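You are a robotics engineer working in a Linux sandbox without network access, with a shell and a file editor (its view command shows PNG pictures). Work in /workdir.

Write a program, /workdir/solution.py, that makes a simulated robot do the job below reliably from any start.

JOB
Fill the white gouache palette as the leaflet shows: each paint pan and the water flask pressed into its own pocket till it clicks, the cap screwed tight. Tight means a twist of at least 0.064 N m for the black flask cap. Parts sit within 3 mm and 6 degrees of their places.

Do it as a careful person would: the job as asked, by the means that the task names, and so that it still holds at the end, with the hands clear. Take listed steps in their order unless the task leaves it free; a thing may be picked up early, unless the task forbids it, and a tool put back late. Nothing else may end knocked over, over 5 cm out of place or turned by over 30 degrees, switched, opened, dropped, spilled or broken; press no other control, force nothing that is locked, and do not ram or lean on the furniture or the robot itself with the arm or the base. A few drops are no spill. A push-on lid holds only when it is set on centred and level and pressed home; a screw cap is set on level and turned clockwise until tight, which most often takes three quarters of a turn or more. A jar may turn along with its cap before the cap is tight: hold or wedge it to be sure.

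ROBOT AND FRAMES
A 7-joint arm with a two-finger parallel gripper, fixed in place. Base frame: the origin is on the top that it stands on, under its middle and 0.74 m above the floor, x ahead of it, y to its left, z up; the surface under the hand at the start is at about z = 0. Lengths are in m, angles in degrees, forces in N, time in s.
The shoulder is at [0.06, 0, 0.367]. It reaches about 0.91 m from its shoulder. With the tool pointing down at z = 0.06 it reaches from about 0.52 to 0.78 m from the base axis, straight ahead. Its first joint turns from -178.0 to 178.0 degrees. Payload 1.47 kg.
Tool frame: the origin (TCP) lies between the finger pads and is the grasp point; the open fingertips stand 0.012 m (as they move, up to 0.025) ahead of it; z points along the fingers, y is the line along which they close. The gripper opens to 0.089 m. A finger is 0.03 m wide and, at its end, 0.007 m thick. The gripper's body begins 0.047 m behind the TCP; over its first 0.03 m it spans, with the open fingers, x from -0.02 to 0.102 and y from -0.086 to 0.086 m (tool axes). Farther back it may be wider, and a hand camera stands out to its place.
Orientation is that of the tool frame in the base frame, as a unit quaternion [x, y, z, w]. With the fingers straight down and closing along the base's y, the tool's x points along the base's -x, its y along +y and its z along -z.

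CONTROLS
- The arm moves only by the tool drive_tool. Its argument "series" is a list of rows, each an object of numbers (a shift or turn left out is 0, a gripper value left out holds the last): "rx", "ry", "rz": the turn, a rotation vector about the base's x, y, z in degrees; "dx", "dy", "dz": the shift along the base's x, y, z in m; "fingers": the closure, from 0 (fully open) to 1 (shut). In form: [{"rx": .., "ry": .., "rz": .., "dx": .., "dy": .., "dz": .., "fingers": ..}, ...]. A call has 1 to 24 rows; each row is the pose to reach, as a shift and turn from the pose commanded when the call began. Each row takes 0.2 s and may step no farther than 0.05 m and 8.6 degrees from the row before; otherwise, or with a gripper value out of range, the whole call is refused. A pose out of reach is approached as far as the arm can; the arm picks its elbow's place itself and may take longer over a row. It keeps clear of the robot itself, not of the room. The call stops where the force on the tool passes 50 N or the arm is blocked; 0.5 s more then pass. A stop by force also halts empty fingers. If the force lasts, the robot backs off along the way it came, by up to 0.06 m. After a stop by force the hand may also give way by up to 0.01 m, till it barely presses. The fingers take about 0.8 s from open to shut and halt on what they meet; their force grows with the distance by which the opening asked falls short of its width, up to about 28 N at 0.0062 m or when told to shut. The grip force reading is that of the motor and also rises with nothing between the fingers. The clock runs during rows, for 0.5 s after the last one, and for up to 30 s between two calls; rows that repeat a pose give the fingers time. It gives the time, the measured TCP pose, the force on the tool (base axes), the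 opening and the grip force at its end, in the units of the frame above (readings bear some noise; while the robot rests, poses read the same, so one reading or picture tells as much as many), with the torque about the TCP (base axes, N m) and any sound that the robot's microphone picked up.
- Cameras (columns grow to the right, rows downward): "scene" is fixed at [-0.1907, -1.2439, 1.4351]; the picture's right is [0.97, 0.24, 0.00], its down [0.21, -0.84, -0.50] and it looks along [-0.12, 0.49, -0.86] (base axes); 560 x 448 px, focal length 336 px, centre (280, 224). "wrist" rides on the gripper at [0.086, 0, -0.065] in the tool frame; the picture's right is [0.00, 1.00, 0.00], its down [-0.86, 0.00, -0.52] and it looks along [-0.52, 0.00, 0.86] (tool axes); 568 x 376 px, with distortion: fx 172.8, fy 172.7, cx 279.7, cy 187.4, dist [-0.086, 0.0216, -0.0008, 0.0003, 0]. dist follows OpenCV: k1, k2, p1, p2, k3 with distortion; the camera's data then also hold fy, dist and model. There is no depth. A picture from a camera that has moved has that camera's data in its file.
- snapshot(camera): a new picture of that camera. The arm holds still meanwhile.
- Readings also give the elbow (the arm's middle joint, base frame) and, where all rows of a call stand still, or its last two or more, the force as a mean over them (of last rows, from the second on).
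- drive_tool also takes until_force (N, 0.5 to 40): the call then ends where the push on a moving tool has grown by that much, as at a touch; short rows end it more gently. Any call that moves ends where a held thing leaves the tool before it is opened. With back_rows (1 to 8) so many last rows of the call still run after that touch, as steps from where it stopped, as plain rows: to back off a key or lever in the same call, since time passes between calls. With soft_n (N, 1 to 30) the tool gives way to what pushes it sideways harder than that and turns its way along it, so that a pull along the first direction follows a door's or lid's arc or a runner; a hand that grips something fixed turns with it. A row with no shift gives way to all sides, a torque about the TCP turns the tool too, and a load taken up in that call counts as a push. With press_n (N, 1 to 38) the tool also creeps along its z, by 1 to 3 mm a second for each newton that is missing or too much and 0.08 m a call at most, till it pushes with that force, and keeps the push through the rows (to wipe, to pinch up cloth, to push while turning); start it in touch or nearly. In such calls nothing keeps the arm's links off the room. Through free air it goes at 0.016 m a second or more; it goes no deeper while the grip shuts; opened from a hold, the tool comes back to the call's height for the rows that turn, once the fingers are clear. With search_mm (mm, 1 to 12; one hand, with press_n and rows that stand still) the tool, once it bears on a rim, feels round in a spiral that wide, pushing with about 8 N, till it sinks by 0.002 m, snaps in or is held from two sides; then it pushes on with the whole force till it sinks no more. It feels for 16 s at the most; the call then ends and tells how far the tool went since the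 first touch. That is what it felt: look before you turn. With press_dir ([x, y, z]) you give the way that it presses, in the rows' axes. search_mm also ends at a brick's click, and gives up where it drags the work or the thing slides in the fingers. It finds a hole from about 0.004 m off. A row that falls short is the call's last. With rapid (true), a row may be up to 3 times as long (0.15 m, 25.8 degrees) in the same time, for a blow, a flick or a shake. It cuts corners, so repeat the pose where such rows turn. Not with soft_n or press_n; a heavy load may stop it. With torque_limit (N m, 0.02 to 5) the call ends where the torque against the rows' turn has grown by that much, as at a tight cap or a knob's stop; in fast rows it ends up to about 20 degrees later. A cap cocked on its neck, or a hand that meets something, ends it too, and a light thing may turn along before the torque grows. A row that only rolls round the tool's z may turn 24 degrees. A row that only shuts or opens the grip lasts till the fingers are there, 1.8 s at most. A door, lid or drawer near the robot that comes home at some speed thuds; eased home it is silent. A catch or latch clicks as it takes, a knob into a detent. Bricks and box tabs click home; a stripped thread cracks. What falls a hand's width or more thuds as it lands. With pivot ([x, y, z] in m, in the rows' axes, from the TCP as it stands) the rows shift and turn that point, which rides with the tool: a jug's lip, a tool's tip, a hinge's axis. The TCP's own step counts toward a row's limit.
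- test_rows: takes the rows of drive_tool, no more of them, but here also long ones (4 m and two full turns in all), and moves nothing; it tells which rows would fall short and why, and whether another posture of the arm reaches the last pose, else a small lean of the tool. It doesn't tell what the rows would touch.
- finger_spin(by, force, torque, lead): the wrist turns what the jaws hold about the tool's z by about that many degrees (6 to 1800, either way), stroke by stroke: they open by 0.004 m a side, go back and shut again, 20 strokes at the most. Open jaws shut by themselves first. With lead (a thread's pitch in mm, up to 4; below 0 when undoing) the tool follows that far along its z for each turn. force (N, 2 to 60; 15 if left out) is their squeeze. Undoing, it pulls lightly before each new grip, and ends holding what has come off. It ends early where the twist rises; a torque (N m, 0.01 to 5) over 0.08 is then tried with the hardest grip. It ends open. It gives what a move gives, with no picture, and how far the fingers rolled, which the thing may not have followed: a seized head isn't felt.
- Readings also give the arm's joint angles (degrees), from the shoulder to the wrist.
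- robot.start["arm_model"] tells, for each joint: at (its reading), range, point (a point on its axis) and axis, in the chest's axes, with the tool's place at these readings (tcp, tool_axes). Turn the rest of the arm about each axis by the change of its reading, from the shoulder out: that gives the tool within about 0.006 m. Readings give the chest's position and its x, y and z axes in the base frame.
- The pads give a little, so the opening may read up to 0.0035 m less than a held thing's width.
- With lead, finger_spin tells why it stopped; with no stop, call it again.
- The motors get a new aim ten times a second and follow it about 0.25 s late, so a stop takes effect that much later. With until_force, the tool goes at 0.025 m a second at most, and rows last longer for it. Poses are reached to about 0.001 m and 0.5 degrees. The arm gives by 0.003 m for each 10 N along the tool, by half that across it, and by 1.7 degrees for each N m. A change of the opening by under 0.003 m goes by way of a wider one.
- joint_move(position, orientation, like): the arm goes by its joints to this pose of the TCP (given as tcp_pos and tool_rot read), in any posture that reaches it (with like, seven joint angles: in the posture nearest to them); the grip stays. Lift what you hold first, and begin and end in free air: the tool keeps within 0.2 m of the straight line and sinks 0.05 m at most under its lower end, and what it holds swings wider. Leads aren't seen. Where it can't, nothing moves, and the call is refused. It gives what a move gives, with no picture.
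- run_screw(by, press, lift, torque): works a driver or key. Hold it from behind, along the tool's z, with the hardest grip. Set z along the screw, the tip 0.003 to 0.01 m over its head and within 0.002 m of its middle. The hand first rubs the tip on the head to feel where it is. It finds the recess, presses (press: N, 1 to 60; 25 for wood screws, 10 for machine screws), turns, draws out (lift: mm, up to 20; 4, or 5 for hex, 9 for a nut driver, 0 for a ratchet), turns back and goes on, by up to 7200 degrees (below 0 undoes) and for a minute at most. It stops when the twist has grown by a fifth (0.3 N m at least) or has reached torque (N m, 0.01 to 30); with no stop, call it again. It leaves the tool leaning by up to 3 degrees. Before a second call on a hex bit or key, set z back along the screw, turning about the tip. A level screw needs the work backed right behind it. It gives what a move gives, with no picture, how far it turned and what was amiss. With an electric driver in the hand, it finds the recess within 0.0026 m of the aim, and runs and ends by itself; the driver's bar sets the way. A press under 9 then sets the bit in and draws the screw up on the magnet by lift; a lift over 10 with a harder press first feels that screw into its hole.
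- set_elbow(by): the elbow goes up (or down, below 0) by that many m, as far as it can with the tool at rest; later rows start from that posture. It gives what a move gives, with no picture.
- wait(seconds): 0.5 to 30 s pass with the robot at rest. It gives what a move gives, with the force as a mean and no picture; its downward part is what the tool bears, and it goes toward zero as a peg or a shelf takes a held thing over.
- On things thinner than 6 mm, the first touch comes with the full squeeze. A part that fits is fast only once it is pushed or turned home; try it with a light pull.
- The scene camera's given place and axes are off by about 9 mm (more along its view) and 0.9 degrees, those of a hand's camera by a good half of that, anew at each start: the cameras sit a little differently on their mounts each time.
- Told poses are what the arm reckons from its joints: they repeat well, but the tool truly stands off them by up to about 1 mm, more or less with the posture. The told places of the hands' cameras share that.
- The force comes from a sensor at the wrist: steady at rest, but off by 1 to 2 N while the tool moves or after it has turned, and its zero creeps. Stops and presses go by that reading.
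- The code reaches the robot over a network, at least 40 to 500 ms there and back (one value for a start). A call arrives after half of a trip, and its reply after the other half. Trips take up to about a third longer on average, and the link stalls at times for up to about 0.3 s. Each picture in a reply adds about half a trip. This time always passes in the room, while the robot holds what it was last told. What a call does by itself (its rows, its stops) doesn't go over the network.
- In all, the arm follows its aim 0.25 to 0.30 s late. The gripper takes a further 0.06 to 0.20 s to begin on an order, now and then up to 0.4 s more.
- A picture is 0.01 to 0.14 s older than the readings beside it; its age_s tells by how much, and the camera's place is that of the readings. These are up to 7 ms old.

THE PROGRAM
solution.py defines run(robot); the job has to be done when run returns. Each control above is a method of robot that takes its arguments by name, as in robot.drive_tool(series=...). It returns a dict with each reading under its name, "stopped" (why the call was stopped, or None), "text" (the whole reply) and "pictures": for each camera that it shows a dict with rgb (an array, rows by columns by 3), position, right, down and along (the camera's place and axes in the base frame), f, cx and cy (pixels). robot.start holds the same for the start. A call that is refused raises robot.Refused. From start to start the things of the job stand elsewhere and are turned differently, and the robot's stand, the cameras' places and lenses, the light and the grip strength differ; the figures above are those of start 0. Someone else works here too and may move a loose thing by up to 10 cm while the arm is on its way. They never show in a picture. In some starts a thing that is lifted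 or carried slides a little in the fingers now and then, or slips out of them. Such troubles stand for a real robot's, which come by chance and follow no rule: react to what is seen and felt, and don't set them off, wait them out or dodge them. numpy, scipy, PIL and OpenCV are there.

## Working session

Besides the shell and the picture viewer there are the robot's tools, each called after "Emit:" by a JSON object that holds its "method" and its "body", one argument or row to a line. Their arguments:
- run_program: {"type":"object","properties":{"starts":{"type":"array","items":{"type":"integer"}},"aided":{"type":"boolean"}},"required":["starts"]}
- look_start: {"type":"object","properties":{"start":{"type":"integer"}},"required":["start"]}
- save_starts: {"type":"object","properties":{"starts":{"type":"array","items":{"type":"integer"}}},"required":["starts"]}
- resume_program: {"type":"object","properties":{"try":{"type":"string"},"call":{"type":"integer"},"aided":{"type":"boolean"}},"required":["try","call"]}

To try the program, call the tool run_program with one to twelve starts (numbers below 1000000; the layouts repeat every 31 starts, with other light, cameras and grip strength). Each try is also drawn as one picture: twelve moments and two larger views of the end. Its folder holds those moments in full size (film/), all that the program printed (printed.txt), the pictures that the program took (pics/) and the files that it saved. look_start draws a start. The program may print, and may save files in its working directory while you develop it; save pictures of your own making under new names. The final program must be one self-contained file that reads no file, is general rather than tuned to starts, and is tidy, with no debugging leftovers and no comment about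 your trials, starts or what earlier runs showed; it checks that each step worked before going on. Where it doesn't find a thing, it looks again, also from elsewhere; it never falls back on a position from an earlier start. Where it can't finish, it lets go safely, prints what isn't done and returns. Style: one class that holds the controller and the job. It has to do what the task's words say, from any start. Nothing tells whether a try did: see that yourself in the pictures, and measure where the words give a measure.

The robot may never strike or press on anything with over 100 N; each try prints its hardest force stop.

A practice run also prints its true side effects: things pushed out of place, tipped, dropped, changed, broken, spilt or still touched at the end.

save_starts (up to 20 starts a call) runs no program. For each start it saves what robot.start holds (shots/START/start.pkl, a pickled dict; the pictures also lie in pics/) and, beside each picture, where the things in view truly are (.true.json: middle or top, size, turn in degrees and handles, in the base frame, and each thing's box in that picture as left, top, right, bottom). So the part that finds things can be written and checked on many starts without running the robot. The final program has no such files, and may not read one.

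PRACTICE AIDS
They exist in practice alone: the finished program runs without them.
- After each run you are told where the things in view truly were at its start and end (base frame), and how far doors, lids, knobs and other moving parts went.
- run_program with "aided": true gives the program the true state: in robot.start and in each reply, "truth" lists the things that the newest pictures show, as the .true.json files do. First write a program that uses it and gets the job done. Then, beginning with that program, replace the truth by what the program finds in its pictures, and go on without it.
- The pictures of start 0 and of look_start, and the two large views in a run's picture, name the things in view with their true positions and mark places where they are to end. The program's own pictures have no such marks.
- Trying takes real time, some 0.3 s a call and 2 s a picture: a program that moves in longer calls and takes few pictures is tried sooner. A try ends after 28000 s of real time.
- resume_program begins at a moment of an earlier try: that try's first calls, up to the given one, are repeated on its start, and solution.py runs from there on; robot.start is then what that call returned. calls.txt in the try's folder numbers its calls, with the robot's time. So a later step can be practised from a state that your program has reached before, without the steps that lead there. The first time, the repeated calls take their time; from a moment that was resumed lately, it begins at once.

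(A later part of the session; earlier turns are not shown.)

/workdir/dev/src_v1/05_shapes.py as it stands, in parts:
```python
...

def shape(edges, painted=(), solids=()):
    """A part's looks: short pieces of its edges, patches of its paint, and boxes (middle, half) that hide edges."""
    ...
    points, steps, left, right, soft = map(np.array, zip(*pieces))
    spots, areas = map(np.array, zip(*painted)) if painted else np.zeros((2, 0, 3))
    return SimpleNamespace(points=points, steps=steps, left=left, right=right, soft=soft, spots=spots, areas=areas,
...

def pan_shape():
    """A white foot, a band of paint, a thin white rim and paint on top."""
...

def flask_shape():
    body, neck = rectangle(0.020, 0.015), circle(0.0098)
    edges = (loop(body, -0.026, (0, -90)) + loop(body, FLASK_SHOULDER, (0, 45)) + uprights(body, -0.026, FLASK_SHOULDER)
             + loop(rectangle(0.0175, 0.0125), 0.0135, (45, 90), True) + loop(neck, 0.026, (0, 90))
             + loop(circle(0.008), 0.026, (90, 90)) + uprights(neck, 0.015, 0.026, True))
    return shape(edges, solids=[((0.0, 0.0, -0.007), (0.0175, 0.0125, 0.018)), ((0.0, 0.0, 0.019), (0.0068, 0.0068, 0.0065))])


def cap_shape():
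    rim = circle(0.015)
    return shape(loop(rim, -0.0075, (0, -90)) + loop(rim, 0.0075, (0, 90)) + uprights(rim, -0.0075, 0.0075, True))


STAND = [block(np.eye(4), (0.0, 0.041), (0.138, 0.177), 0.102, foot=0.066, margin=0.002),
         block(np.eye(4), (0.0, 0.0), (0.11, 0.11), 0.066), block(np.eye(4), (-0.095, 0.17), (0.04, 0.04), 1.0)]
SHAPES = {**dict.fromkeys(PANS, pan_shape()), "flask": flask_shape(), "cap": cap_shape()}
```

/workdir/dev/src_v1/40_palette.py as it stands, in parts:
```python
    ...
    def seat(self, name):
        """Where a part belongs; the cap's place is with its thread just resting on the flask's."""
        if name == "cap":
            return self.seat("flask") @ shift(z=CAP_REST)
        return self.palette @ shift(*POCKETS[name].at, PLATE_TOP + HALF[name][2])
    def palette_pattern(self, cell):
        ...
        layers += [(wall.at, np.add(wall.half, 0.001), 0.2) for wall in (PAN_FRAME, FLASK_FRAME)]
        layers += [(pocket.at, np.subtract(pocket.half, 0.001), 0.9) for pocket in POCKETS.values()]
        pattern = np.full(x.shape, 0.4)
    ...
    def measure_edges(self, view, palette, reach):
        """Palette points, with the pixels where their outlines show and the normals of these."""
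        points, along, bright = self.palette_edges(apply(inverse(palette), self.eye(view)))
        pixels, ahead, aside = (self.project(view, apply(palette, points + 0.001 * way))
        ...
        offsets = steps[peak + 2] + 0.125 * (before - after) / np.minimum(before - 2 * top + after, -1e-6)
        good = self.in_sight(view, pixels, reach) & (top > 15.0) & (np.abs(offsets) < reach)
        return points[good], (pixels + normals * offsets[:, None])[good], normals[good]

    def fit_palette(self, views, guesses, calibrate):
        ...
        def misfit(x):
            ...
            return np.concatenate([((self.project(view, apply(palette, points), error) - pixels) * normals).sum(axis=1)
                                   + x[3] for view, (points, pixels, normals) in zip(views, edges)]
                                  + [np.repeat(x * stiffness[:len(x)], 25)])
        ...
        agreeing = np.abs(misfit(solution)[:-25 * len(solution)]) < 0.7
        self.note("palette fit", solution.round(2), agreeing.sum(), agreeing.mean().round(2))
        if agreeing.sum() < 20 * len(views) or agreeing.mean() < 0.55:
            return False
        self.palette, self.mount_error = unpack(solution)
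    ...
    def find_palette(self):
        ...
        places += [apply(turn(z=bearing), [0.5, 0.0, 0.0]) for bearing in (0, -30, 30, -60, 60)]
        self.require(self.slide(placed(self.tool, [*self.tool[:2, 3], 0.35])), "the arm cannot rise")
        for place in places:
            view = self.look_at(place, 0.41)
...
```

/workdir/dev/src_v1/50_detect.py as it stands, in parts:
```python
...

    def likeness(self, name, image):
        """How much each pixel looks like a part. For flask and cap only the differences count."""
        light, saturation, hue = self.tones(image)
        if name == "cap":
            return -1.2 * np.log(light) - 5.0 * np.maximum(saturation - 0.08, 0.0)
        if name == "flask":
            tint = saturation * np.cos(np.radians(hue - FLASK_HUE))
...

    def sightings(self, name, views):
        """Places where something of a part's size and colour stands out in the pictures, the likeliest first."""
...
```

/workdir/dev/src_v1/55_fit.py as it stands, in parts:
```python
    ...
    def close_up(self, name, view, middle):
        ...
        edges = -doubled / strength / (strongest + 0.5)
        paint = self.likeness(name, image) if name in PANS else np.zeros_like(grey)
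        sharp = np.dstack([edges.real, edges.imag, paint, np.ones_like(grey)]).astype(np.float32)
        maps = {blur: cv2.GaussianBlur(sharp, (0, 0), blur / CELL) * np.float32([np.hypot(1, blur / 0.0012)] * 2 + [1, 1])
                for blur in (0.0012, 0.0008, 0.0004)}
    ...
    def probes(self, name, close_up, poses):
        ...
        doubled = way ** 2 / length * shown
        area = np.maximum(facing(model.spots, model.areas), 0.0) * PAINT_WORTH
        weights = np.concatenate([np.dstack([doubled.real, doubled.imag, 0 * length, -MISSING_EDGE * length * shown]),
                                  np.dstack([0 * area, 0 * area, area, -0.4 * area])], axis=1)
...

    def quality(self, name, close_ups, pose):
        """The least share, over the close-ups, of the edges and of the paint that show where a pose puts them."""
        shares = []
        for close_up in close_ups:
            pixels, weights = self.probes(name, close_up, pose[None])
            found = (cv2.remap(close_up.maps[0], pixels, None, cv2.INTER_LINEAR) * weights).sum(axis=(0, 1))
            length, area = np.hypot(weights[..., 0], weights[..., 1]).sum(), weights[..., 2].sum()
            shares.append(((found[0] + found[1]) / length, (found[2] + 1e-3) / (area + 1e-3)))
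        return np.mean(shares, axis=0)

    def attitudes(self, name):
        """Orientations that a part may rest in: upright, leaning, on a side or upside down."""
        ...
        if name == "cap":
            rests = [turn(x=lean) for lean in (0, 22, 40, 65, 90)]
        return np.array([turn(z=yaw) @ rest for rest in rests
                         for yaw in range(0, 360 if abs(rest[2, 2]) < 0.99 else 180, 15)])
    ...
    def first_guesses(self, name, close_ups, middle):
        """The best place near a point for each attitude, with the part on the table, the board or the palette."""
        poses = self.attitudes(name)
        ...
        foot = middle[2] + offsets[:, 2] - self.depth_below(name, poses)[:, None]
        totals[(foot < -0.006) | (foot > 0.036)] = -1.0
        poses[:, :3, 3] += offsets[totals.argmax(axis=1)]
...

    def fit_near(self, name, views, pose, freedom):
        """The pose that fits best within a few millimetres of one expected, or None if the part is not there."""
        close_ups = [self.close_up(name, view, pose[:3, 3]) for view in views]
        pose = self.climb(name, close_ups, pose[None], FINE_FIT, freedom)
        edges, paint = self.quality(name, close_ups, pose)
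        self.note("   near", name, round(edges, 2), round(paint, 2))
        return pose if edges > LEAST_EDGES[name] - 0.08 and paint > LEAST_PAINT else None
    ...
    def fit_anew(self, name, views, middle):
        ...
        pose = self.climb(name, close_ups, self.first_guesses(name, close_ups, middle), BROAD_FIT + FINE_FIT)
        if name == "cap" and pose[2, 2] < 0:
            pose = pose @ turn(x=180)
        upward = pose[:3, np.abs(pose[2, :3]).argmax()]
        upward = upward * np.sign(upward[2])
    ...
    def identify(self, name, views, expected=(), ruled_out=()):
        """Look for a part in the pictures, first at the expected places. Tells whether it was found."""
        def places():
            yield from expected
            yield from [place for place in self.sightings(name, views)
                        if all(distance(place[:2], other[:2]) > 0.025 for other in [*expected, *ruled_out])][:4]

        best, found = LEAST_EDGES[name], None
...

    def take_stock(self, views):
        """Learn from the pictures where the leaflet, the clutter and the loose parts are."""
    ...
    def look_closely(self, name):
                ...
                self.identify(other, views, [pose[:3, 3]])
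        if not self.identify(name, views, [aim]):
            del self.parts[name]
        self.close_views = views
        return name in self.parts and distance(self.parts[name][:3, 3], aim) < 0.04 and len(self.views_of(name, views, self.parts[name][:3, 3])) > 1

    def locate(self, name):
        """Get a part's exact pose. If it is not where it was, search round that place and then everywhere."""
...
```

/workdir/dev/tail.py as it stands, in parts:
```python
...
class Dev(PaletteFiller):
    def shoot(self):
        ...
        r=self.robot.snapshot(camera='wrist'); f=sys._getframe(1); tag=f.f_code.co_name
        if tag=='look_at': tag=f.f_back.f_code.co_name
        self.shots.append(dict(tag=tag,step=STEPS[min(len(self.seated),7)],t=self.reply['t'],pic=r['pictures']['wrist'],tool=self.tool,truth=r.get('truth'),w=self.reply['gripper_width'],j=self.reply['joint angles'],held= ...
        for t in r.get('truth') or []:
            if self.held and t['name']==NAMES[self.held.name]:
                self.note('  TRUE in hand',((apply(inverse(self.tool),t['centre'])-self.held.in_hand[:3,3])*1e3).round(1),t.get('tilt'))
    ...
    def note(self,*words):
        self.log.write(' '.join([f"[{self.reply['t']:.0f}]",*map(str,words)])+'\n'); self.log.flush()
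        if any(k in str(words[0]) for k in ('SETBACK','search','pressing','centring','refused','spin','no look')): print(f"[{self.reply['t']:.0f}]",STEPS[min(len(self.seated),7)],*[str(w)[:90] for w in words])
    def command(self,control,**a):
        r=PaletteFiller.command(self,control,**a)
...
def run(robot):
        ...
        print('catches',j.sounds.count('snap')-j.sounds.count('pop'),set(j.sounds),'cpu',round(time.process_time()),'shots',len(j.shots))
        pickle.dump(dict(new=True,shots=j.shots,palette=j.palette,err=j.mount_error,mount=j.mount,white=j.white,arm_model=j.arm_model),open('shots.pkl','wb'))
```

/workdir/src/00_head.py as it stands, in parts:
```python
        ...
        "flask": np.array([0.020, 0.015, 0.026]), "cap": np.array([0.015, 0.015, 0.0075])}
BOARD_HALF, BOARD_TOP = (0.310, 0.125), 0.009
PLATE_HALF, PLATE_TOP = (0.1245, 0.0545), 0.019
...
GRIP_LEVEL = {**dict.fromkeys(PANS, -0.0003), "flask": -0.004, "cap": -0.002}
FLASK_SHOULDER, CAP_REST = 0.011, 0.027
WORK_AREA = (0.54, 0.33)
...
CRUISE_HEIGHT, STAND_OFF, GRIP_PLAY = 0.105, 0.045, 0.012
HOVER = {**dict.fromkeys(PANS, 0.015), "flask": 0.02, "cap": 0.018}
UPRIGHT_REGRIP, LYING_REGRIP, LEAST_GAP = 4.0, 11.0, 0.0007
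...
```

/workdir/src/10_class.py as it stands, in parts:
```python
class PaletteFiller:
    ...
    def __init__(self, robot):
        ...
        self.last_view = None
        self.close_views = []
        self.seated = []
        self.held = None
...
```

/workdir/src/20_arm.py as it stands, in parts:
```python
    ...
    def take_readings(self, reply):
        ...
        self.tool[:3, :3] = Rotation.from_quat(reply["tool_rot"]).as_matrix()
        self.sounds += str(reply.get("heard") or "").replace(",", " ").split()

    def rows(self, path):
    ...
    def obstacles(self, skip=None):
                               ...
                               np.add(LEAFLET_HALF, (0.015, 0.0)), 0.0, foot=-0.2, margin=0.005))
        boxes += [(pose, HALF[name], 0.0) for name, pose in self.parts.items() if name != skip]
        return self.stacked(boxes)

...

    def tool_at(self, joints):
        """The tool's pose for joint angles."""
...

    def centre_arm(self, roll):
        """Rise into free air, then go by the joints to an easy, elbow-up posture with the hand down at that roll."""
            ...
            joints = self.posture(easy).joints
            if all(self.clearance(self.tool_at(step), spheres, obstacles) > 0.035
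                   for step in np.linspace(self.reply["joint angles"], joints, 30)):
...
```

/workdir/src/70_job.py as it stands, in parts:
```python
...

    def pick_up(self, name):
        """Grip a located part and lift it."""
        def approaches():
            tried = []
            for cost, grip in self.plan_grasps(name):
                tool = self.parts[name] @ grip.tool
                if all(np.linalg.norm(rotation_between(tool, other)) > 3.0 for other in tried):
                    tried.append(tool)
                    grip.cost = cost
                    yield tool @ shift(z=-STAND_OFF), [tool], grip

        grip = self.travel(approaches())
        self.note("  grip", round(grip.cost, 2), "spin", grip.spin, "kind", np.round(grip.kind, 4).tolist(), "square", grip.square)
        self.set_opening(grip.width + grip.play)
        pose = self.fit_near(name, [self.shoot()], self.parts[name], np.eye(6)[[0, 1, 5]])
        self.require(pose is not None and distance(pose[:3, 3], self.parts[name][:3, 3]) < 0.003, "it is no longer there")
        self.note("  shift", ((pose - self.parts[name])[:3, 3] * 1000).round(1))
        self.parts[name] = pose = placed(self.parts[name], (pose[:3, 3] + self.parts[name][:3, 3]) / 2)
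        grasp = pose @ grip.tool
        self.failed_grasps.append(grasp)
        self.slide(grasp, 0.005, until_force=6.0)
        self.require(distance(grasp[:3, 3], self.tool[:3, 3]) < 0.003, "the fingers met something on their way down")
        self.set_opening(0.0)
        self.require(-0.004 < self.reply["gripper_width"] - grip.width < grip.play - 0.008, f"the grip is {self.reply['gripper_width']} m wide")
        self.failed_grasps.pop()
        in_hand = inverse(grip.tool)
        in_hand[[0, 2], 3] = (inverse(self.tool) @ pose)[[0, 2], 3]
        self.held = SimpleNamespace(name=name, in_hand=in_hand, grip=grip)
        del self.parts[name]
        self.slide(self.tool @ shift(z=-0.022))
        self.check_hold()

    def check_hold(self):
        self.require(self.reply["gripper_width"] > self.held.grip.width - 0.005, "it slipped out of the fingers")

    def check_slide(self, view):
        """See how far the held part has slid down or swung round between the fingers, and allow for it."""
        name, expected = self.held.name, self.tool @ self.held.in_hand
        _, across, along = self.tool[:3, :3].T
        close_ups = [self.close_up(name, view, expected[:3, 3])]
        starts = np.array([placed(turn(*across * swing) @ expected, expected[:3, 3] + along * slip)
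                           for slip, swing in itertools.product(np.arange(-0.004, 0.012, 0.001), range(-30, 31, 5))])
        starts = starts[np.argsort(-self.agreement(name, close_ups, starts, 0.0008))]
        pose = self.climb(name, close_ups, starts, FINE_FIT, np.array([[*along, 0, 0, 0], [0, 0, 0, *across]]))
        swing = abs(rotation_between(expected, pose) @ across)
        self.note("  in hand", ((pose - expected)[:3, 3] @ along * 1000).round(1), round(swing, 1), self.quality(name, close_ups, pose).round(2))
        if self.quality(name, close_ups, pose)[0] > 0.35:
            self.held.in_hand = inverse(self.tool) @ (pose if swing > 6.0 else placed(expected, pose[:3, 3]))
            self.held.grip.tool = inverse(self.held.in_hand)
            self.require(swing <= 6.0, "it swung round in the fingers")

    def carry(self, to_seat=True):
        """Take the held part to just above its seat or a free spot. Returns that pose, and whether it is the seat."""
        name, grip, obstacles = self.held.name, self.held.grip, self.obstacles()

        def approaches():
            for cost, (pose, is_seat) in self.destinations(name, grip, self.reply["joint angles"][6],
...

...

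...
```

```bash
cd /workdir; cat > dev/t_reg.py <<'E'
exec(open('/workdir/dev/lib2.py').read())
import os
names=sys.argv[1].split(','); runs=[os.path.basename(r) for p in sys.argv[2:] for r in sorted(glob.glob(f'/workdir/runs/{p}*'))]
rng=np.random.default_rng(1); E=[]; n=0
for run in runs:
    j,S=load2(run)
    for a,b in zip(S,S[1:]):
        if a['tag']!=b['tag'] or a['tag'] not in('look_closely','run') or a['palette'] is None: continue
        va=at_shot(j,a); vb=at_shot(j,b)
        for name in names:
            t=vb.truth.get(NAMES[name]); t0=va.truth.get(NAMES[name])
            if not t or not t0 or t['centre']!=t0['centre'] or name in j.seated: continue
            c=np.array(t['centre'])
            if distance(j.eye(vb),c)>0.25 or len(j.views_of(name,[va,vb],c))<2: continue
            p,cl,q=j.fit_anew(name,[va,vb],c+rng.normal(size=3)*0.003); e,dt,dy=errors(p,t,name); n+=1
            E.append((np.linalg.norm(e),abs(dt),q[0],q[1]))
            if np.linalg.norm(e)>2.5 or abs(dt)>6 or cl<0.45: print(run,b['t'],name,'tilt',t['tilt'],e.round(1),round(dt),round(dy),np.round(q,2))
print(n,np.percentile(E,[0,10,50,90,100],axis=0).T.round(2))
E
python dev/t_reg.py cap,flask 024 030
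python - <<'E'
s=open('/workdir/src/05_shapes.py').read()
a=s.index("def flask_shape():"); b=s.index("STAND = [")
s=s[:a]+'''def flask_shape():
    body, neck = rectangle(0.020, 0.015), circle(0.0098)
    edges = (loop(body, -0.026, (0, -90)) + loop(body, FLASK_SHOULDER, (0, 45)) + uprights(body, -0.026, FLASK_SHOULDER)
             + loop(rectangle(0.0175, 0.0125), 0.0135, (45, 90), True) + loop(neck, 0.026, (0, 90))
             + loop(circle(0.008), 0.026, (90, 90)) + uprights(neck, 0.015, 0.026, True))
    return shape(edges, dabs(0.012), [((0, 0, -0.007), (0.0175, 0.0125, 0.018)), ((0, 0, 0.019), (0.0068, 0.0068, 0.0065))])


def cap_shape():
    """A short cylinder whose bore shows at its open end."""
    rim = circle(0.015)
    return shape(loop(rim, -0.0075, (0, -90)) + loop(rim, 0.0075, (0, 90)) + uprights(rim, -0.0075, 0.0075, True)
                 + loop(circle(0.011), -0.0075, (-90, -90)), dabs(0.007))


'''+s[b:]
s=s.replace('''def pan_shape():''','''def dabs(reach):
    """Small patches round a part's middle, enough to check its colour."""
    return [(unit(np.array(way)) * reach, unit(np.array(way)) * 2e-6) for way in itertools.product((-1, 0, 1), repeat=3)]


def pan_shape():''').replace("def shape(edges, painted=(), solids=()):","def shape(edges, painted, solids=()):").replace("map(np.array, zip(*painted)) if painted else np.zeros((2, 0, 3))","map(np.array, zip(*painted))")
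open('/workdir/src/05_shapes.py','w').write(s)

s=open('/workdir/src/50_detect.py').read()
a=s.index("    def likeness(self, name, image):"); b=s.index("    def sightings(")
s=s[:a]+'''    def paint(self, name, image):
        """How far each pixel has a part's colour, from 0 to 1."""
        light, saturation, hue = self.tones(image)
        if name not in PANS:
            shade = 0.6 - light if name == "cap" else light - 0.25
            return np.clip(shade / 0.12, 0, 1) * np.clip((0.3 - saturation) / 0.1, 0, 1)
        paint, tolerance, least, most = PAINTS[name]
        return (np.exp(-(wrap(hue - paint) / tolerance) ** 4) * np.clip(3 * saturation / least - 2.2, 0, 1)
                * np.clip((most - saturation) / 0.1, 0, 1))

    def likeness(self, name, image):
        """A measure in which a part stands out from what lies round it."""
        if name in PANS:
            return self.paint(name, image)
        light, saturation, hue = self.tones(image)
        if name == "cap":
            return -1.2 * np.log(light) - 5.0 * np.maximum(saturation - 0.08, 0.0)
        tint = saturation * np.cos(np.radians(hue - FLASK_HUE))
        return np.log(light) + 4.0 * np.clip(tint, -0.05, 0.15) - 4.0 * np.maximum(saturation - 0.22, 0.0)

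'''+s[b:]
open('/workdir/src/50_detect.py','w').write(s)

s=open('/workdir/src/55_fit.py').read()
s=s.replace('''        paint = self.likeness(name, image) if name in PANS else np.zeros_like(grey)
        sharp = np.dstack([edges.real, edges.imag, paint, np.ones_like(grey)]).astype(np.float32)
''','''        sharp = np.dstack([edges.real, edges.imag, self.paint(name, image), np.ones_like(grey)]).astype(np.float32)
''')
s=s.replace("(found[2] + 1e-3) / (area + 1e-3)","found[2] / area")
s=s.replace('''            rests = [turn(x=lean) for lean in (0, 22, 40, 65, 90)]
''','''            rests = [turn(x=lean) for lean in (0, 22, 40, 65, 90, 115, 140, 158, 180)]
''')
s=s.replace('''        if name == "cap" and pose[2, 2] < 0:
            pose = pose @ turn(x=180)
''','''        if name == "cap":
            pose = self.climb(name, close_ups, np.array([pose, pose @ turn(x=180)]), FINE_FIT)
''')
open('/workdir/src/55_fit.py','w').write(s)
E
python dev/t_reg.py cap,flask 024 030;  python dev/t_reg.py yellow 030
```

```text
024_start16 465.6 cap tilt 0 [ 0.9  0.  -6.2] 14 0 [0.39 1.  ]
030_start24 319.1 cap tilt 180 [-0.6 -0.4 -0.5] -180 0 [0.76 1.  ]
030_start24 324.6 cap tilt 180 [-0.4 -0.3 -0.5] -180 0 [0.79 1.  ]
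27 [[  0.2    0.42   0.89   1.45   6.24]
 [  0.     0.     0.     7.26 180.  ]
 [  0.39   0.55   0.63   0.76   0.79]
 [  1.     1.     1.     1.     1.  ]]
024_start16 465.6 cap tilt 0 [0.1 0.3 2.5] 12 0 [0.46 1.  ]
27 [[ 0.2   0.41  0.89  1.45  2.55]
 [ 0.    0.    0.    1.24 12.3 ]
 [ 0.46  0.55  0.63  0.73  0.78]
 [ 0.84  0.99  1.    1.    1.  ]]
4 [[0.26 0.29 0.4  0.69 0.8 ]
 [0.   0.   0.   0.   0.  ]
 [0.67 0.67 0.67 0.71 0.73]
 [0.37 0.39 0.65 0.95 0.99]]
```

```bash
cd /workdir; python - <<'E'
def sub(f,*pairs):
    s=open(f).read()
    for a,b in pairs:
        assert a in s,(f,a)
        s=s.replace(a,b)
    open(f,'w').write(s)
def between(f,a,b,new):
    s=open(f).read(); i=s.index(a); k=s.index(b,i) if b else len(s)
    open(f,'w').write(s[:i]+new+s[k:])

sub('src/00_head.py',('BOARD_HALF, BOARD_TOP =','''BULK = {**{name: [(0.0, half)] for name, half in HALF.items()},
        "flask": [(-0.0065, (0.020, 0.015, 0.0195)), (0.0195, (0.010, 0.010, 0.0065))]}
BOARD_HALF, BOARD_TOP ='''))
sub('src/20_arm.py',('''        boxes += [(pose, HALF[name], 0.0) for name, pose in self.parts.items() if name != skip]
''','''        boxes += [(pose @ shift(z=level), half, 0.0) for name, pose in self.parts.items() if name != skip
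                  for level, half in BULK[name]]
'''),('''self.clearance(self.tool_at(step), spheres''','''self.clearance(self.kinematics(step)[0], spheres'''))
between('src/20_arm.py','    def tool_at(self, joints):','    def centre_arm','''    def kinematics(self, joints):
        """The tool's pose for joint angles, and how it shifts and turns for each radian of each joint."""
        model, pose, points, axes = self.arm_model, shift(z=SHOULDER[2]), [], []
        for angle, point, axis in zip(joints - model["at"], model["point"], model["axis"]):
            points.append(apply(pose, point))
            axes.append(pose[:3, :3] @ axis)
            pose = pose @ shift(*point) @ turn(*axis * angle) @ shift(*-point)
        tool = shift(*model["tcp"])
        tool[:3, :3] = model["tool_axes"].T
        tool = pose @ tool
        return tool, np.c_[np.cross(axes, tool[:3, 3] - points), axes].T

''')
between('src/50_detect.py','    def sightings(',None,'''    def sightings(self, name, views, look):
        """Places where something of a part's size stands out with the look of a part, the likeliest first."""
        cell, size, height = 0.003, float(np.linalg.norm(HALF[name])), BOARD_TOP / 2 + HALF[name][2]
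        ring = [np.round(turn(z=bearing)[:2, 0] * (size + 0.012) / cell).astype(int) for bearing in range(0, 360, 30)]

        def standing_out(image):
            likeness = self.likeness(look, cv2.GaussianBlur(image, (0, 0), 0.7)).astype(np.float32)
            middle, near = (cv2.GaussianBlur(likeness, (0, 0), blur / cell) for blur in (0.3 * size, 0.004))
            return np.clip(middle - np.sort([np.roll(near, step, axis=(0, 1)) for step in ring], axis=0)[-3], -0.2, 1.0)

        response = self.blend(views, height + 0.3 * HALF[name][2], cell, standing_out)
        x, y = self.table_grid(cell)
        peaks = (response == cv2.dilate(response, np.ones((13, 13)))) & (response > 0.05)
        x, y, response = x[peaks], y[peaks], response[peaks]
        on_palette = (np.abs(x) < PLATE_HALF[0]) & (np.abs(y) < PLATE_HALF[1])
        places = apply(self.palette, np.c_[x, y, height + PLATE_TOP * on_palette])
        if look not in PANS:
            response[on_palette] *= 0.5
        for other, pose in self.parts.items():
            response[np.linalg.norm(places[:, :2] - pose[:2, 3], axis=1) < 0.017] *= 1.0 if other == name else 0.3
        return [place for place in places[np.argsort(-response)] if self.is_vacant(name, place)]

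    def is_vacant(self, name, place):
        """Whether a part could be at a place: in front of the leaflet, and where no other thing is known to be."""
        x, y, _ = apply(inverse(self.leaflet), place)
        return (not (abs(x) < LEAFLET_HALF[0] + 0.02 and y > -0.003)
                and all(distance(place, pose[:3, 3]) > 0.012 for other, pose in self.parts.items() if other != name)
                and all((np.abs(apply(inverse(pose), place)) > half)[:2].any()
                        for pose, half, _ in self.clutter + STAND[1:]))
''')
sub('src/55_fit.py',
('''        area = np.maximum(facing(model.spots, model.areas), 0.0) * PAINT_WORTH
''','''        area = facing(model.spots, model.areas)
        area *= np.clip(area / np.linalg.norm(model.areas, axis=1) / 0.4 - 0.25, 0.0, 1.0) * PAINT_WORTH
'''),
("totals[(foot < -0.006) | (foot > 0.036)] = -1.0","totals[foot < -0.006] = -1.0"),
('''"""The best place near a point for each attitude, with the part on the table, the board or the palette."""''','''"""The best place near a point and above the table for each attitude, the best attitude first."""'''),
('''            yield from [place for place in self.sightings(name, views)
                        if all(distance(place[:2], other[:2]) > 0.025 for other in [*expected, *ruled_out])][:4]
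''','''            for look, count in [(name, 4)] + [("flask", 2)] * (name in PANS):
                yield from [place for place in self.sightings(name, views, look)
                            if all(distance(place[:2], other[:2]) > 0.025 for other in [*expected, *ruled_out])][:count]
'''),
('''        """Look for a part in the pictures, first at the expected places. Tells whether it was found."""
''','''        """Look for a part in the pictures, first at the expected places. Tells whether it was found.

        A pan that lies upside down is white, and so stands out as the flask does.
        """
'''),
('''        if not self.identify(name, views, [aim]):
            del self.parts[name]
        self.close_views = views
''','''        seat = self.seat(name)[:3, 3]
        if not self.identify(name, views, [aim] + [seat] * (distance(aim[:2], seat[:2]) < 0.06)):
            del self.parts[name]
'''))
between('src/55_fit.py','    def quality(','    def attitudes(','''    def quality(self, name, close_ups, pose):
        """The shares of the edges and of the paint that show where a pose puts them."""
        found, expected = np.zeros(2), np.zeros(2)
        for close_up in close_ups:
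            pixels, weights = self.probes(name, close_up, pose[None])
            sums = (cv2.remap(close_up.maps[0], pixels, None, cv2.INTER_LINEAR) * weights).sum(axis=(0, 1))
            found += sums[0] + sums[1], sums[2]
            expected += np.hypot(weights[..., 0], weights[..., 1]).sum(), weights[..., 2].sum()
        return (found + [0.0, 1e-6]) / (expected + 1e-6)

''')
sub('src/10_class.py',("        self.close_views = []\n",""))
sub('src/05_shapes.py',("for way in itertools.product((-1, 0, 1), repeat=3)]","\n            for way in itertools.product((-1, 0, 1), repeat=3) if any(way)]"),("2e-6) \n","2e-6)\n"))
sub('src/40_palette.py',("np.subtract(pocket.half, 0.001), 0.9) for pocket in POCKETS.values()]","np.subtract(pocket.half, 0.001), 0.5 if name in self.seated else 0.9)\n                   for name, pocket in POCKETS.items()]"))
E
cat > dev/t_pal.py <<'E'
exec(open('/workdir/dev/lib2.py').read())
import os
R=[]
for run in sorted(glob.glob('/workdir/runs/024*')):
    j,S=load2(os.path.basename(run)); out=[]
    for x in S:
        if x['tag']!='line_up': continue
        v=at_shot(j,x); P=j.palette
        pts=j.palette_edges(apply(inverse(P),j.eye(v)))[0]; n=j.in_sight(v,j.project(v,apply(P,pts)),3).sum()
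        got=[]; j.note=lambda *a:got.append(a[2:])
        for d in (np.eye(4),shift(0.006,0.004),shift(x=0.027),shift(0.05,-0.03)@turn(z=5)):
            j.palette=P; j.fit_palette([v],[P@d],False)
        out.append(f"{n}:"+'/'.join(f"{g[0]}({g[1]:.1f})" for g in got))
    print(os.path.basename(run),*out[-4:])
E
python dev/t_pal.py; python dev/t_reg.py yellow 030;  python dev/t_reg.py green,brown,cap 024
```

```text
024_start1 81:74(0.9)/1(1.0)/31(0.9)/3(0.6) 52:49(1.0)/0(nan)/42(1.0)/1(1.0) 28:28(1.0)/2(1.0)/13(1.0)/0(nan) 63:63(1.0)/0(0.0)/57(1.0)/3(0.6)
024_start10 104:100(1.0)/3(1.0)/59(1.0)/2(0.7) 79:78(1.0)/0(nan)/28(0.9)/3(0.8) 51:50(1.0)/0(nan)/42(1.0)/0(nan) 76:75(1.0)/0(0.0)/62(0.9)/0(nan)
024_start14 105:101(1.0)/9(0.7)/58(1.0)/4(0.8) 79:77(1.0)/4(1.0)/31(1.0)/4(0.8) 46:45(1.0)/10(0.7)/22(1.0)/2(0.5) 50:49(1.0)/13(0.9)/21(0.9)/6(0.6)
024_start16 105:103(1.0)/8(0.7)/59(1.0)/3(0.6) 79:73(0.9)/0(nan)/28(0.9)/5(0.8) 46:45(1.0)/13(0.9)/22(1.0)/2(0.5) 78:73(0.9)/0(nan)/63(1.0)/0(nan)
024_start23 107:106(1.0)/2(0.7)/89(1.0)/2(0.2) 104:100(1.0)/5(0.4)/71(1.0)/4(0.6) 46:45(1.0)/0(nan)/37(0.9)/4(0.6) 49:49(1.0)/4(1.0)/44(1.0)/2(0.2)
024_start24 89:86(1.0)/3(1.0)/57(1.0)/3(0.6) 79:74(1.0)/0(nan)/31(1.0)/3(1.0) 46:42(1.0)/14(0.9)/21(1.0)/3(1.0) 74:72(1.0)/0(nan)/59(0.9)/1(1.0)
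4 [[0.26 0.29 0.39 0.69 0.8 ]
 [0.   0.   0.   0.   0.  ]
 [0.67 0.67 0.68 0.71 0.73]
 [0.56 0.58 0.8  0.98 1.  ]]
024_start16 465.6 cap tilt 0 [0.2 0.4 2.6] 13 0 [0.46 1.  ]
37 [[ 0.28  0.52  0.97  1.44  2.65]
 [ 0.    0.    0.    0.2  12.71]
 [ 0.46  0.55  0.62  0.71  0.78]
 [ 0.87  0.91  0.97  1.    1.  ]]src:684: RuntimeWarning: Mean of empty slice.
numpy/_core/_methods.py:144: RuntimeWarning: invalid value encountered in scalar divide
  ret = ret.dtype.type(ret / rcount)
```

```bash
cd /workdir; cat > dev/ed.py <<'E'
def sub(f,*pairs):
    f='/workdir/src/'+f if '/' not in f else f
    s=open(f).read()
    for a,b in pairs:
        assert a in s,(f,a)
        s=s.replace(a,b)
    open(f,'w').write(s)
def between(f,a,b,new):
    f='/workdir/src/'+f if '/' not in f else f
    s=open(f).read(); i=s.index(a); k=s.index(b,i) if b else len(s)
    open(f,'w').write(s[:i]+new+s[k:])
E
python - <<'E'
exec(open('/workdir/dev/ed.py').read())
sub('40_palette.py',
('''        """Palette points, with the pixels where their outlines show and the normals of these."""
''','''        """Palette points, the pixels where their outlines show, the normals of these, and how many should show."""
'''),
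('''        good = self.in_sight(view, pixels, reach) & (top > 15.0) & (np.abs(offsets) < reach)
        return points[good], (pixels + normals * offsets[:, None])[good], normals[good]
''','''        in_sight = self.in_sight(view, pixels, reach)
        good = in_sight & (top > 15.0) & (np.abs(offsets) < reach)
        return points[good], (pixels + normals * offsets[:, None])[good], normals[good], in_sight.sum()
'''),
("for view, (points, pixels, normals) in zip(views, edges)]","for view, (points, pixels, normals, _) in zip(views, edges)]"),
('''        self.note("palette fit", solution.round(2), agreeing.sum(), agreeing.mean().round(2))
        if agreeing.sum() < 20 * len(views) or agreeing.mean() < 0.55:
''','''        self.note("palette fit", solution.round(2), agreeing.sum(), sum(edge[3] for edge in edges))
        if agreeing.sum() < 0.5 * sum(edge[3] for edge in edges):
'''),
('''        self.require(self.slide(placed(self.tool, [*self.tool[:2, 3], 0.35])), "the arm cannot rise")
''','''        self.rise(0.35)
'''))
sub('20_arm.py',('''        self.sounds += str(reply.get("heard") or "").replace(",", " ").split()
''','''        self.sounds += str(reply.get("heard") or "").replace(",", " ").split()
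'''))
between('70_job.py','    def pick_up(self, name):','    def check_hold','''    def pick_up(self, name):
        """Grip a located part and lift it."""
        def approaches():
            tried = []
            for cost, grip in self.plan_grasps(name):
                tool = self.parts[name] @ grip.tool
                if all(np.linalg.norm(rotation_between(tool, other)) > 3.0 for other in tried):
                    tried.append(tool)
                    grip.cost = cost
                    yield tool @ shift(z=-STAND_OFF), [tool], grip

        grip = self.travel(approaches())
        self.note("  grip", round(grip.cost, 2), "spin", grip.spin, "kind", np.round(grip.kind, 4).tolist(), "square", grip.square)
        self.set_opening(grip.width + grip.play)
        pose = self.fit_near(name, [self.shoot()], self.parts[name])
        self.require(pose is not None and distance(pose[:3, 3], self.parts[name][:3, 3]) < 0.003, "it is no longer there")
        self.note("  shift", ((pose - self.parts[name])[:3, 3] * 1000).round(1))
        self.parts[name] = pose = placed(self.parts[name], (pose[:3, 3] + self.parts[name][:3, 3]) / 2)
        grasp = pose @ grip.tool
        self.failed_grasps.append(grasp)
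        self.slide(grasp, 0.005, until_force=6.0)
        self.require(distance(grasp[:3, 3], self.tool[:3, 3]) < 0.003, "the fingers met something on their way down")
        self.set_opening(0.0)
        self.require(-0.004 < self.reply["gripper_width"] - grip.width < grip.play - 0.008, "the grip missed it")
        self.failed_grasps.pop()
        in_hand = inverse(grip.tool)
        in_hand[[0, 2], 3] = (inverse(self.tool) @ pose)[[0, 2], 3]
        self.held = SimpleNamespace(name=name, in_hand=in_hand, grip=grip)
        del self.parts[name]
        if name == "cap" and grip.square and self.is_seated(name, pose, 0.008):
            self.unscrew(CAP_TURN)
        self.slide(self.tool @ shift(z=-0.022))
        self.check_hold()

''')
between('70_job.py','    def check_slide(self, view):','    def carry(','''    def check_slide(self, view):
        """See how far the held part has slid down or swung round between the fingers, and allow for it."""
        name, expected = self.held.name, self.tool @ self.held.in_hand
        _, across, along = self.tool[:3, :3].T
        close_ups = [self.close_up(name, view, expected[:3, 3])]
        freedom = np.array([[*along, 0, 0, 0], [0, 0, 0, *across]])

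        def best_of(swings, freedom):
            starts = np.array([placed(turn(*across * swing) @ expected, expected[:3, 3] + along * slip)
                               for slip, swing in itertools.product(np.arange(-0.004, 0.012, 0.001), swings)])
            starts = starts[np.argsort(-self.agreement(name, close_ups, starts, 0.0008))]
            return self.climb(name, close_ups, starts, FINE_FIT, freedom)

        slid, swung = best_of([0], freedom[:1]), best_of(range(-40, 41, 5), freedom)
        scores = self.agreement(name, close_ups, np.array([slid, swung]), 0)
        has_swung = scores[1] > 1.3 * scores[0] and abs(rotation_between(expected, swung) @ across) > 6.0
        pose = swung if has_swung else slid
        self.note("  in hand", ((pose - expected)[:3, 3] @ along * 1000).round(1), (rotation_between(expected, swung) @ across).round(1), (scores[1] / scores[0]).round(2), self.quality(name, close_ups, pose).round(2))
        if self.quality(name, close_ups, pose)[0] > 0.35:
            self.held.in_hand = inverse(self.tool) @ pose
            self.held.grip.tool = inverse(self.held.in_hand)
            self.require(not has_swung, "it swung round in the fingers")

''')
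sub('70_job.py',('''        self.require(self.fit_palette([view], [self.palette], False), "the palette is not where it was")
''','''        if not self.fit_palette([view], [self.palette], False):
            self.take_in_scene()
            raise RuntimeError("the palette was not where it had been")
'''))
between('70_job.py','    def lower(self','    def press_again(','''    def lower(self, goal, force):
        """Lower the held part to its seat with a force; where it lands on a rim, feel round for the way in."""
        def is_down():
            self.check_hold()
            return self.tool[2, 3] - goal[2, 3] < 0.0025 or "snap" in self.sounds[heard:]

        heard = len(self.sounds)
        for push in (force, force + 3.0):
            self.slide(shift(z=-0.005) @ goal, 0.001, until_force=push)
            self.note("  lowered", ((self.tool - goal)[:3, 3] * 1000).round(1), self.reply["force"])
            if is_down():
                return
        self.command("drive_tool", series=[{}] * 4, press_n=2 * force, search_mm=3.5)
        self.note("  searched", ((self.tool - goal)[:3, 3] * 1000).round(1), self.reply["force"], self.reply["stopped"])
        self.require(is_down() or self.tool[2, 3] - goal[2, 3] < 0.0035, "it does not go in")

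    def press_in(self, goal):
        """Push the held part into its pocket, and see that it sits there."""
        name = self.held.name
        self.lower(goal, 7.0)
        self.let_go(self.tool @ self.held.in_hand)
        self.require(self.shows_seated(name, [self.shoot()]), "it does not show in its pocket")

''')
between('70_job.py','    def is_at(self','    def recover(','''    def is_seated(self, name, pose, tolerance=0.0025):
        """Whether a pose is that of a part in its place."""
        seat = self.seat(name)
        askew = 0.0 if name == "cap" else abs(pose[:3, 0] @ seat[:3, 1])
        return distance(pose[:3, 3], seat[:3, 3]) < tolerance and angle_between(pose[:3, 2], UP) < 6.0 and askew < 0.1

    def shows_seated(self, name, views):
        pose = self.fit_near(name, views, self.seat(name))
        if pose is not None:
            self.note("  at", name, ((pose - self.seat(name))[:3, 3] * 1000).round(1), rotation_between(self.seat(name), pose).round(1))
        return pose is not None and self.is_seated(name, pose)

    def screw_on(self, goal):
        """Set the held cap on the flask's neck and turn it clockwise until it is tight. A cocked cap comes off again."""
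        self.lower(shift(z=CAP_TRAVEL) @ goal, 4.0)
        rolled, tight = 0.0, False
        for _ in range(4):
            if not tight and rolled < 2 * CAP_TURN:
                reply = self.command("finger_spin", by=CAP_TURN + 100, force=15, torque=CAP_TORQUE, lead=CAP_LEAD)
                rolled, tight = rolled + reply["fingers rolled"], "twist" in (reply["stopped"] or "")
                self.note("  spin", ((self.tool - goal)[:3, 3] * 1000).round(1), reply["fingers rolled"], reply["stopped"])
        if not tight or rolled < 0.6 * CAP_TURN:
            self.unscrew(min(rolled, CAP_TURN))
            raise RuntimeError("it does not run down the thread")
        self.let_go(self.seat("cap"))
        self.require(self.shows_seated("cap", [self.shoot()]), "it does not show screwed down")

    def unscrew(self, turned):
        """Turn the cap back until it is off its thread, and keep hold of it."""
        self.command("finger_spin", by=-turned - 200, force=30, lead=-CAP_LEAD)
        self.note("  spin back", self.reply["fingers rolled"], self.reply["stopped"], self.reply["gripper_width"])
        self.set_opening(0.0)

''')
between('70_job.py','    def install(self',None,'''    def take_in_scene(self):
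        """Find the palette, and then the things round it."""
        views = self.find_palette()
        self.parts = {name: self.seat(name) for name in self.seated}
        self.clutter_map = None
        self.balance_white(views)
        views = self.survey(views[1:], (0.0, -0.04), (0.40, 0.21), 10) + views[:1]
        self.find_leaflet(views)
        self.find_clutter(views)
        for name in STEPS:
            if name not in self.seated and not self.held:
                self.identify(name, views)

    def bring_home(self, name, may_stay):
        """Take a part to its seat, by way of a free spot if it has to be gripped anew."""
        for _ in range(6):
            self.note(name)
            self.locate(name)
            if may_stay and name != "cap" and self.is_seated(name, self.parts[name]):
                return
            self.pick_up(name)
            pose, is_seat = self.carry()
            if is_seat:
                (self.screw_on if name == "cap" else self.press_in)(self.line_up(pose))
                return
            self.set_down(pose)
        raise RuntimeError("it could not be brought into a good grip")

    def install(self, name):
        """Do one step of the leaflet, and try again after a setback."""
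        may_stay = True
        for attempts_left in reversed(range(8)):
            try:
                self.bring_home(name, may_stay)
                self.parts[name], may_stay = self.seat(name), False
                self.seated.append(name)
                self.secure()
                return
            except (RuntimeError, self.robot.Refused) as setback:
                self.note("SETBACK", setback)
                self.seated = [other for other in self.seated if other != name]
                self.require(attempts_left, f"{name}: {setback}")
                self.recover()

    def inspect(self):
        """Look at the filled palette from two sides, and strike off the parts that do not show in their places."""
        views = self.look_twice(apply(self.palette, [0.0, -0.015, 0.03]), 0.16)
        self.fit_palette(views, [self.palette] * 2, False)
        self.seated = [name for name in self.seated
                       if self.shows_seated(name, self.views_of(name, views, self.seat(name)[:3, 3]) or views)]
        self.note("inspected", self.seated)

    def run(self):
        try:
            self.take_in_scene()
            for name in STEPS:
                self.install(name)
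            self.inspect()
            for name in STEPS:
                if name not in self.seated:
                    self.install(name)
            print("The palette is filled and the cap is tight.")
        except (RuntimeError, self.robot.Refused) as trouble:
            print(f"Stopped: {trouble}. Not done: {', '.join(name for name in STEPS if name not in self.seated)}.")
        self.recover()
        self.rise(0.2)
''')
between('55_fit.py','    def take_stock(','    def locate(','''    def look_twice(self, aim, height):
        """Two pictures of a point from different sides."""
        first = self.look_at(aim, height)
        way = self.eye(first) - aim
        return [first, self.look_at(aim, height, lambda tool, eye: max(0.0, 38.0 - angle_between(eye - aim, way)) / 10)]

    def look_closely(self, name):
        """Fit a part anew from two close pictures, and its neighbours too. Tells whether it showed there."""
        def shows_in_both(name):
            return len(self.views_of(name, views, self.parts[name][:3, 3])) > 1

        aim, seat = self.parts[name][:3, 3], self.seat(name)[:3, 3]
        views = self.look_twice(aim, 0.15)
        self.find_leaflet(views)
        self.find_clutter(views)
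        for other, pose in list(self.parts.items()):
            if other not in self.seated + [name] and distance(pose[:3, 3], aim) < 0.15 and shows_in_both(other):
                self.identify(other, views, [pose[:3, 3]])
        if not self.identify(name, views, [aim] + [seat] * (0.005 < distance(aim, seat) < 0.08)):
            del self.parts[name]
        return name in self.parts and distance(self.parts[name][:3, 3], aim) < 0.04 and shows_in_both(name)

''')
sub('55_fit.py',("def fit_near(self, name, views, pose, freedom):","def fit_near(self, name, views, pose):"),("pose = self.climb(name, close_ups, pose[None], FINE_FIT, freedom)\n        edges, paint = self.quality(name, close_ups, pose)\n        self.note(\"   near\"","pose = self.climb(name, close_ups, pose[None], FINE_FIT, np.eye(6)[[0, 1, 5]])\n        edges, paint = self.quality(name, close_ups, pose)\n        self.note(\"   near\""))
sub('40_palette.py',('''        """Where a part belongs; the cap's place is with its thread just resting on the flask's."""''','''        """Where a part belongs."""'''),("shift(z=CAP_REST)","shift(z=CAP_HEIGHT)"))
sub('00_head.py',("FLASK_SHOULDER, CAP_REST = 0.011, 0.027","FLASK_SHOULDER, CAP_HEIGHT = 0.011, 0.022"),('"flask": 0.02, "cap": 0.018}','"flask": 0.02, "cap": 0.023}'))
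sub('/workdir/dev/tail.py',("if tag=='look_at': tag=f.f_back.f_code.co_name","while tag in('look_at','look_twice'): f=f.f_back; tag=f.f_code.co_name"),
("        for t in r.get('truth') or []:\n","        if r.get('heard'): self.note('SETBACK? heard in snapshot',r['heard'])\n        for t in r.get('truth') or []:\n"),
("    def command(self,control,**a):",'''    drives=[]
    def drive(self,path,**o):
        j0=self.reply['joint angles']; t0=self.tool; ok=PaletteFiller.drive(self,path,**o)
        if len(path)>4 and not o: self.drives.append((j0,t0,path,self.reply['joint angles'],ok))
        return ok
    def command(self,control,**a):'''),("arm_model=j.arm_model)","arm_model=j.arm_model,drives=j.drives)"),("'no look'","'no look','inspected'"))
E
cat > dev/x5.py <<'E'

def run(robot):
    j=resumed(robot)
    try:
        j.parts.pop('yellow')
        for n in ('yellow','flask','cap'): j.install(n)
        j.inspect()
    finally:
        print('catches',j.sounds)
        pickle.dump(dict(new=True,shots=j.shots,palette=j.palette,err=j.mount_error,mount=j.mount,white=j.white,arm_model=j.arm_model,drives=j.drives),open('shots.pkl','wb'))
E
python dev/mkresume.py 030_start24 330; sh dev/build.sh dev/x_state.py dev/x5.py
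```

```text
call 178 run 327.8 [] held None
```

```bash
cd /workdir; python - <<'E'
exec(open('/workdir/dev/ed.py').read())
between('20_arm.py','    def way_out(','    def rise(','''    def way_out(self, tool, height, spheres, obstacles):
        """A way up to a height, as (least gap, last pose): along the tool's axis, else straight up or inwards."""
        back = tool[:3, 2] / min(tool[2, 2], -0.3)
        inward = unit((SHOULDER - tool[:3, 3]) * [1, 1, 0])
        options = []
        for way in (back, (back + UP) / 2, UP, UP + inward / 2):
            pose = shift(*way * max(height - tool[2, 3], 0.0)) @ tool
            if self.posture(pose).stretch < FULL_STRETCH:
                options.append((self.least_gap([tool, pose], spheres, obstacles), pose))
                if options[-1][0] > 0.0:
                    return options[-1]
        return options[0] if options else (-np.inf, tool)

''')
between('70_job.py','    def recover(','    # ----','''    def recover(self):
        """After a setback, leave nothing in the hand and get it clear."""
        if self.held and self.reply["gripper_width"] > self.held.grip.width - 0.005:
            try:
                self.slide(self.tool @ shift(z=-0.02))
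                self.set_down(self.carry(to_seat=False)[0])
            except (RuntimeError, self.robot.Refused):
                self.note("SETBACK in recovery")
                if self.reply["gripper_width"] > self.held.grip.width - 0.005:
                    self.slide(placed(self.tool, [*self.tool[:2, 3], 0.02]), 0.004, until_force=4.0)
        if self.held:
            pose = self.tool @ self.held.in_hand
            self.parts[self.held.name] = placed(pose, [*pose[:2, 3], BOARD_TOP + HALF[self.held.name][2]])
            self.held = None
        if self.reply["grip_force"] > 5.0:
            self.set_opening(max(self.reply["gripper_width"] + 0.01, 0.04))
        self.slide(self.tool @ shift(z=-STAND_OFF))
        self.rise(CRUISE_HEIGHT)

''')
E
sh dev/build.sh dev/x_state.py dev/x5.py
```

```text
(no output)
```

Emit:
{"method": "resume_program", "body": {
  "try": "030_start24",
  "call": 178,
  "aided": true
}}

```text
start 24: the program ran to its end; ended at 1100 s after 372 calls; force stops 0; side effects: none; picture: runs/031_start24/film.png
truly, at the start (base frame, m): yellow paint pan middle [0.458, 0.177, 0.016], turned -52.0 degrees; orange paint pan middle [0.83, -0.152, 0.007], turned 134.0 degrees; red paint pan middle [0.333, 0.141, 0.011], turned 110.0 degrees; blue paint pan middle [0.457, 0.121, 0.016], turned -30.0 degrees; green paint pan middle [0.613, -0.346, 0.007], turned -129.0 degrees; brown paint pan middle [0.451, -0.139, 0.016], turned 174.0 degrees; water flask middle [0.648, -0.032, 0.035], turned -9.0 degrees; black flask cap middle [0.687, -0.365, 0.017], turned 179.0 degrees; teal t-shirt middle [0.3, 0.376, 0.036], its own corners (two of the hem, then the upper outer ends) [[0.281, 0.383, 0.025], [0.291, 0.364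, 0.005], [0.356, 0.405, 0.005], [0.242, 0.285, 0.012]], the middle of its top edge [0.341, 0.329, 0.005], 19% lying open; sample basket middle [0.297, 0.368, 0.03], turned -45.0 degrees; gouache set leaflet middle [0.722, 0.111, 0.133], turned -48.0 degrees
truly, at the end (base frame, m): yellow paint pan middle [0.472, -0.037, 0.026], turned -45.0 degrees; orange paint pan middle [0.83, -0.152, 0.007], turned 134.0 degrees; red paint pan middle [0.333, 0.141, 0.011], turned 110.0 degrees; blue paint pan middle [0.458, 0.121, 0.016], turned -30.0 degrees; green paint pan middle [0.613, -0.346, 0.007], turned -129.0 degrees; brown paint pan middle [0.451, -0.139, 0.016], turned 174.0 degrees; water flask middle [0.623, -0.157, 0.045], turned -45.0 degrees; black flask cap middle [0.623, -0.157, 0.067], turned 46.0 degrees; white gouache palette middle [0.558, -0.092, 0.02], turned -45.0 degrees; gouache work board middle [0.559, -0.092, 0.008], turned -45.0 degrees; gouache set leaflet middle [0.722, 0.111, 0.133], turned -48.0 degrees
[326] yellow searching for yellow
[392] yellow searching for yellow
[583] orange   pressing again yellow
[670] red SETBACK the grip missed it
[719] red SETBACK the arm was stopped (stopped in row 17: the held thing left the tool; the commanded pose i
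[763] red centring the arm True [-139.8, 117.3, 95.2, 117.0, -96.2, 87.0, -175.1]
[789] red centring the arm True [-71.1, 69.3, -88.5, 81.5, 87.8, 143.6, 175.3]
[805] red SETBACK row 1 steps farther than a row can; nothing moved
[849] red centring the arm True [-38.9, 39.6, -38.8, 121.8, 86.1, 74.2, 175.2]
[868] red centring the arm True [-39.6, 44.4, -55.5, 120.3, 81.9, 93.1, 175.3]
[886] red centring the arm True [-37.2, 48.8, -60.0, 119.4, 84.3, 98.0, 175.4]
[892] red SETBACK there is no clear way for the arm
[1076] red   spin [0.1 0.1 0.6] 708.0 the twist at the wrist rose to the torque asked for
[1079] blue   pressing again flask
[1100] red inspected ['yellow', 'cap']
catches ['snap', 'snap', 'pop', 'snap']
```

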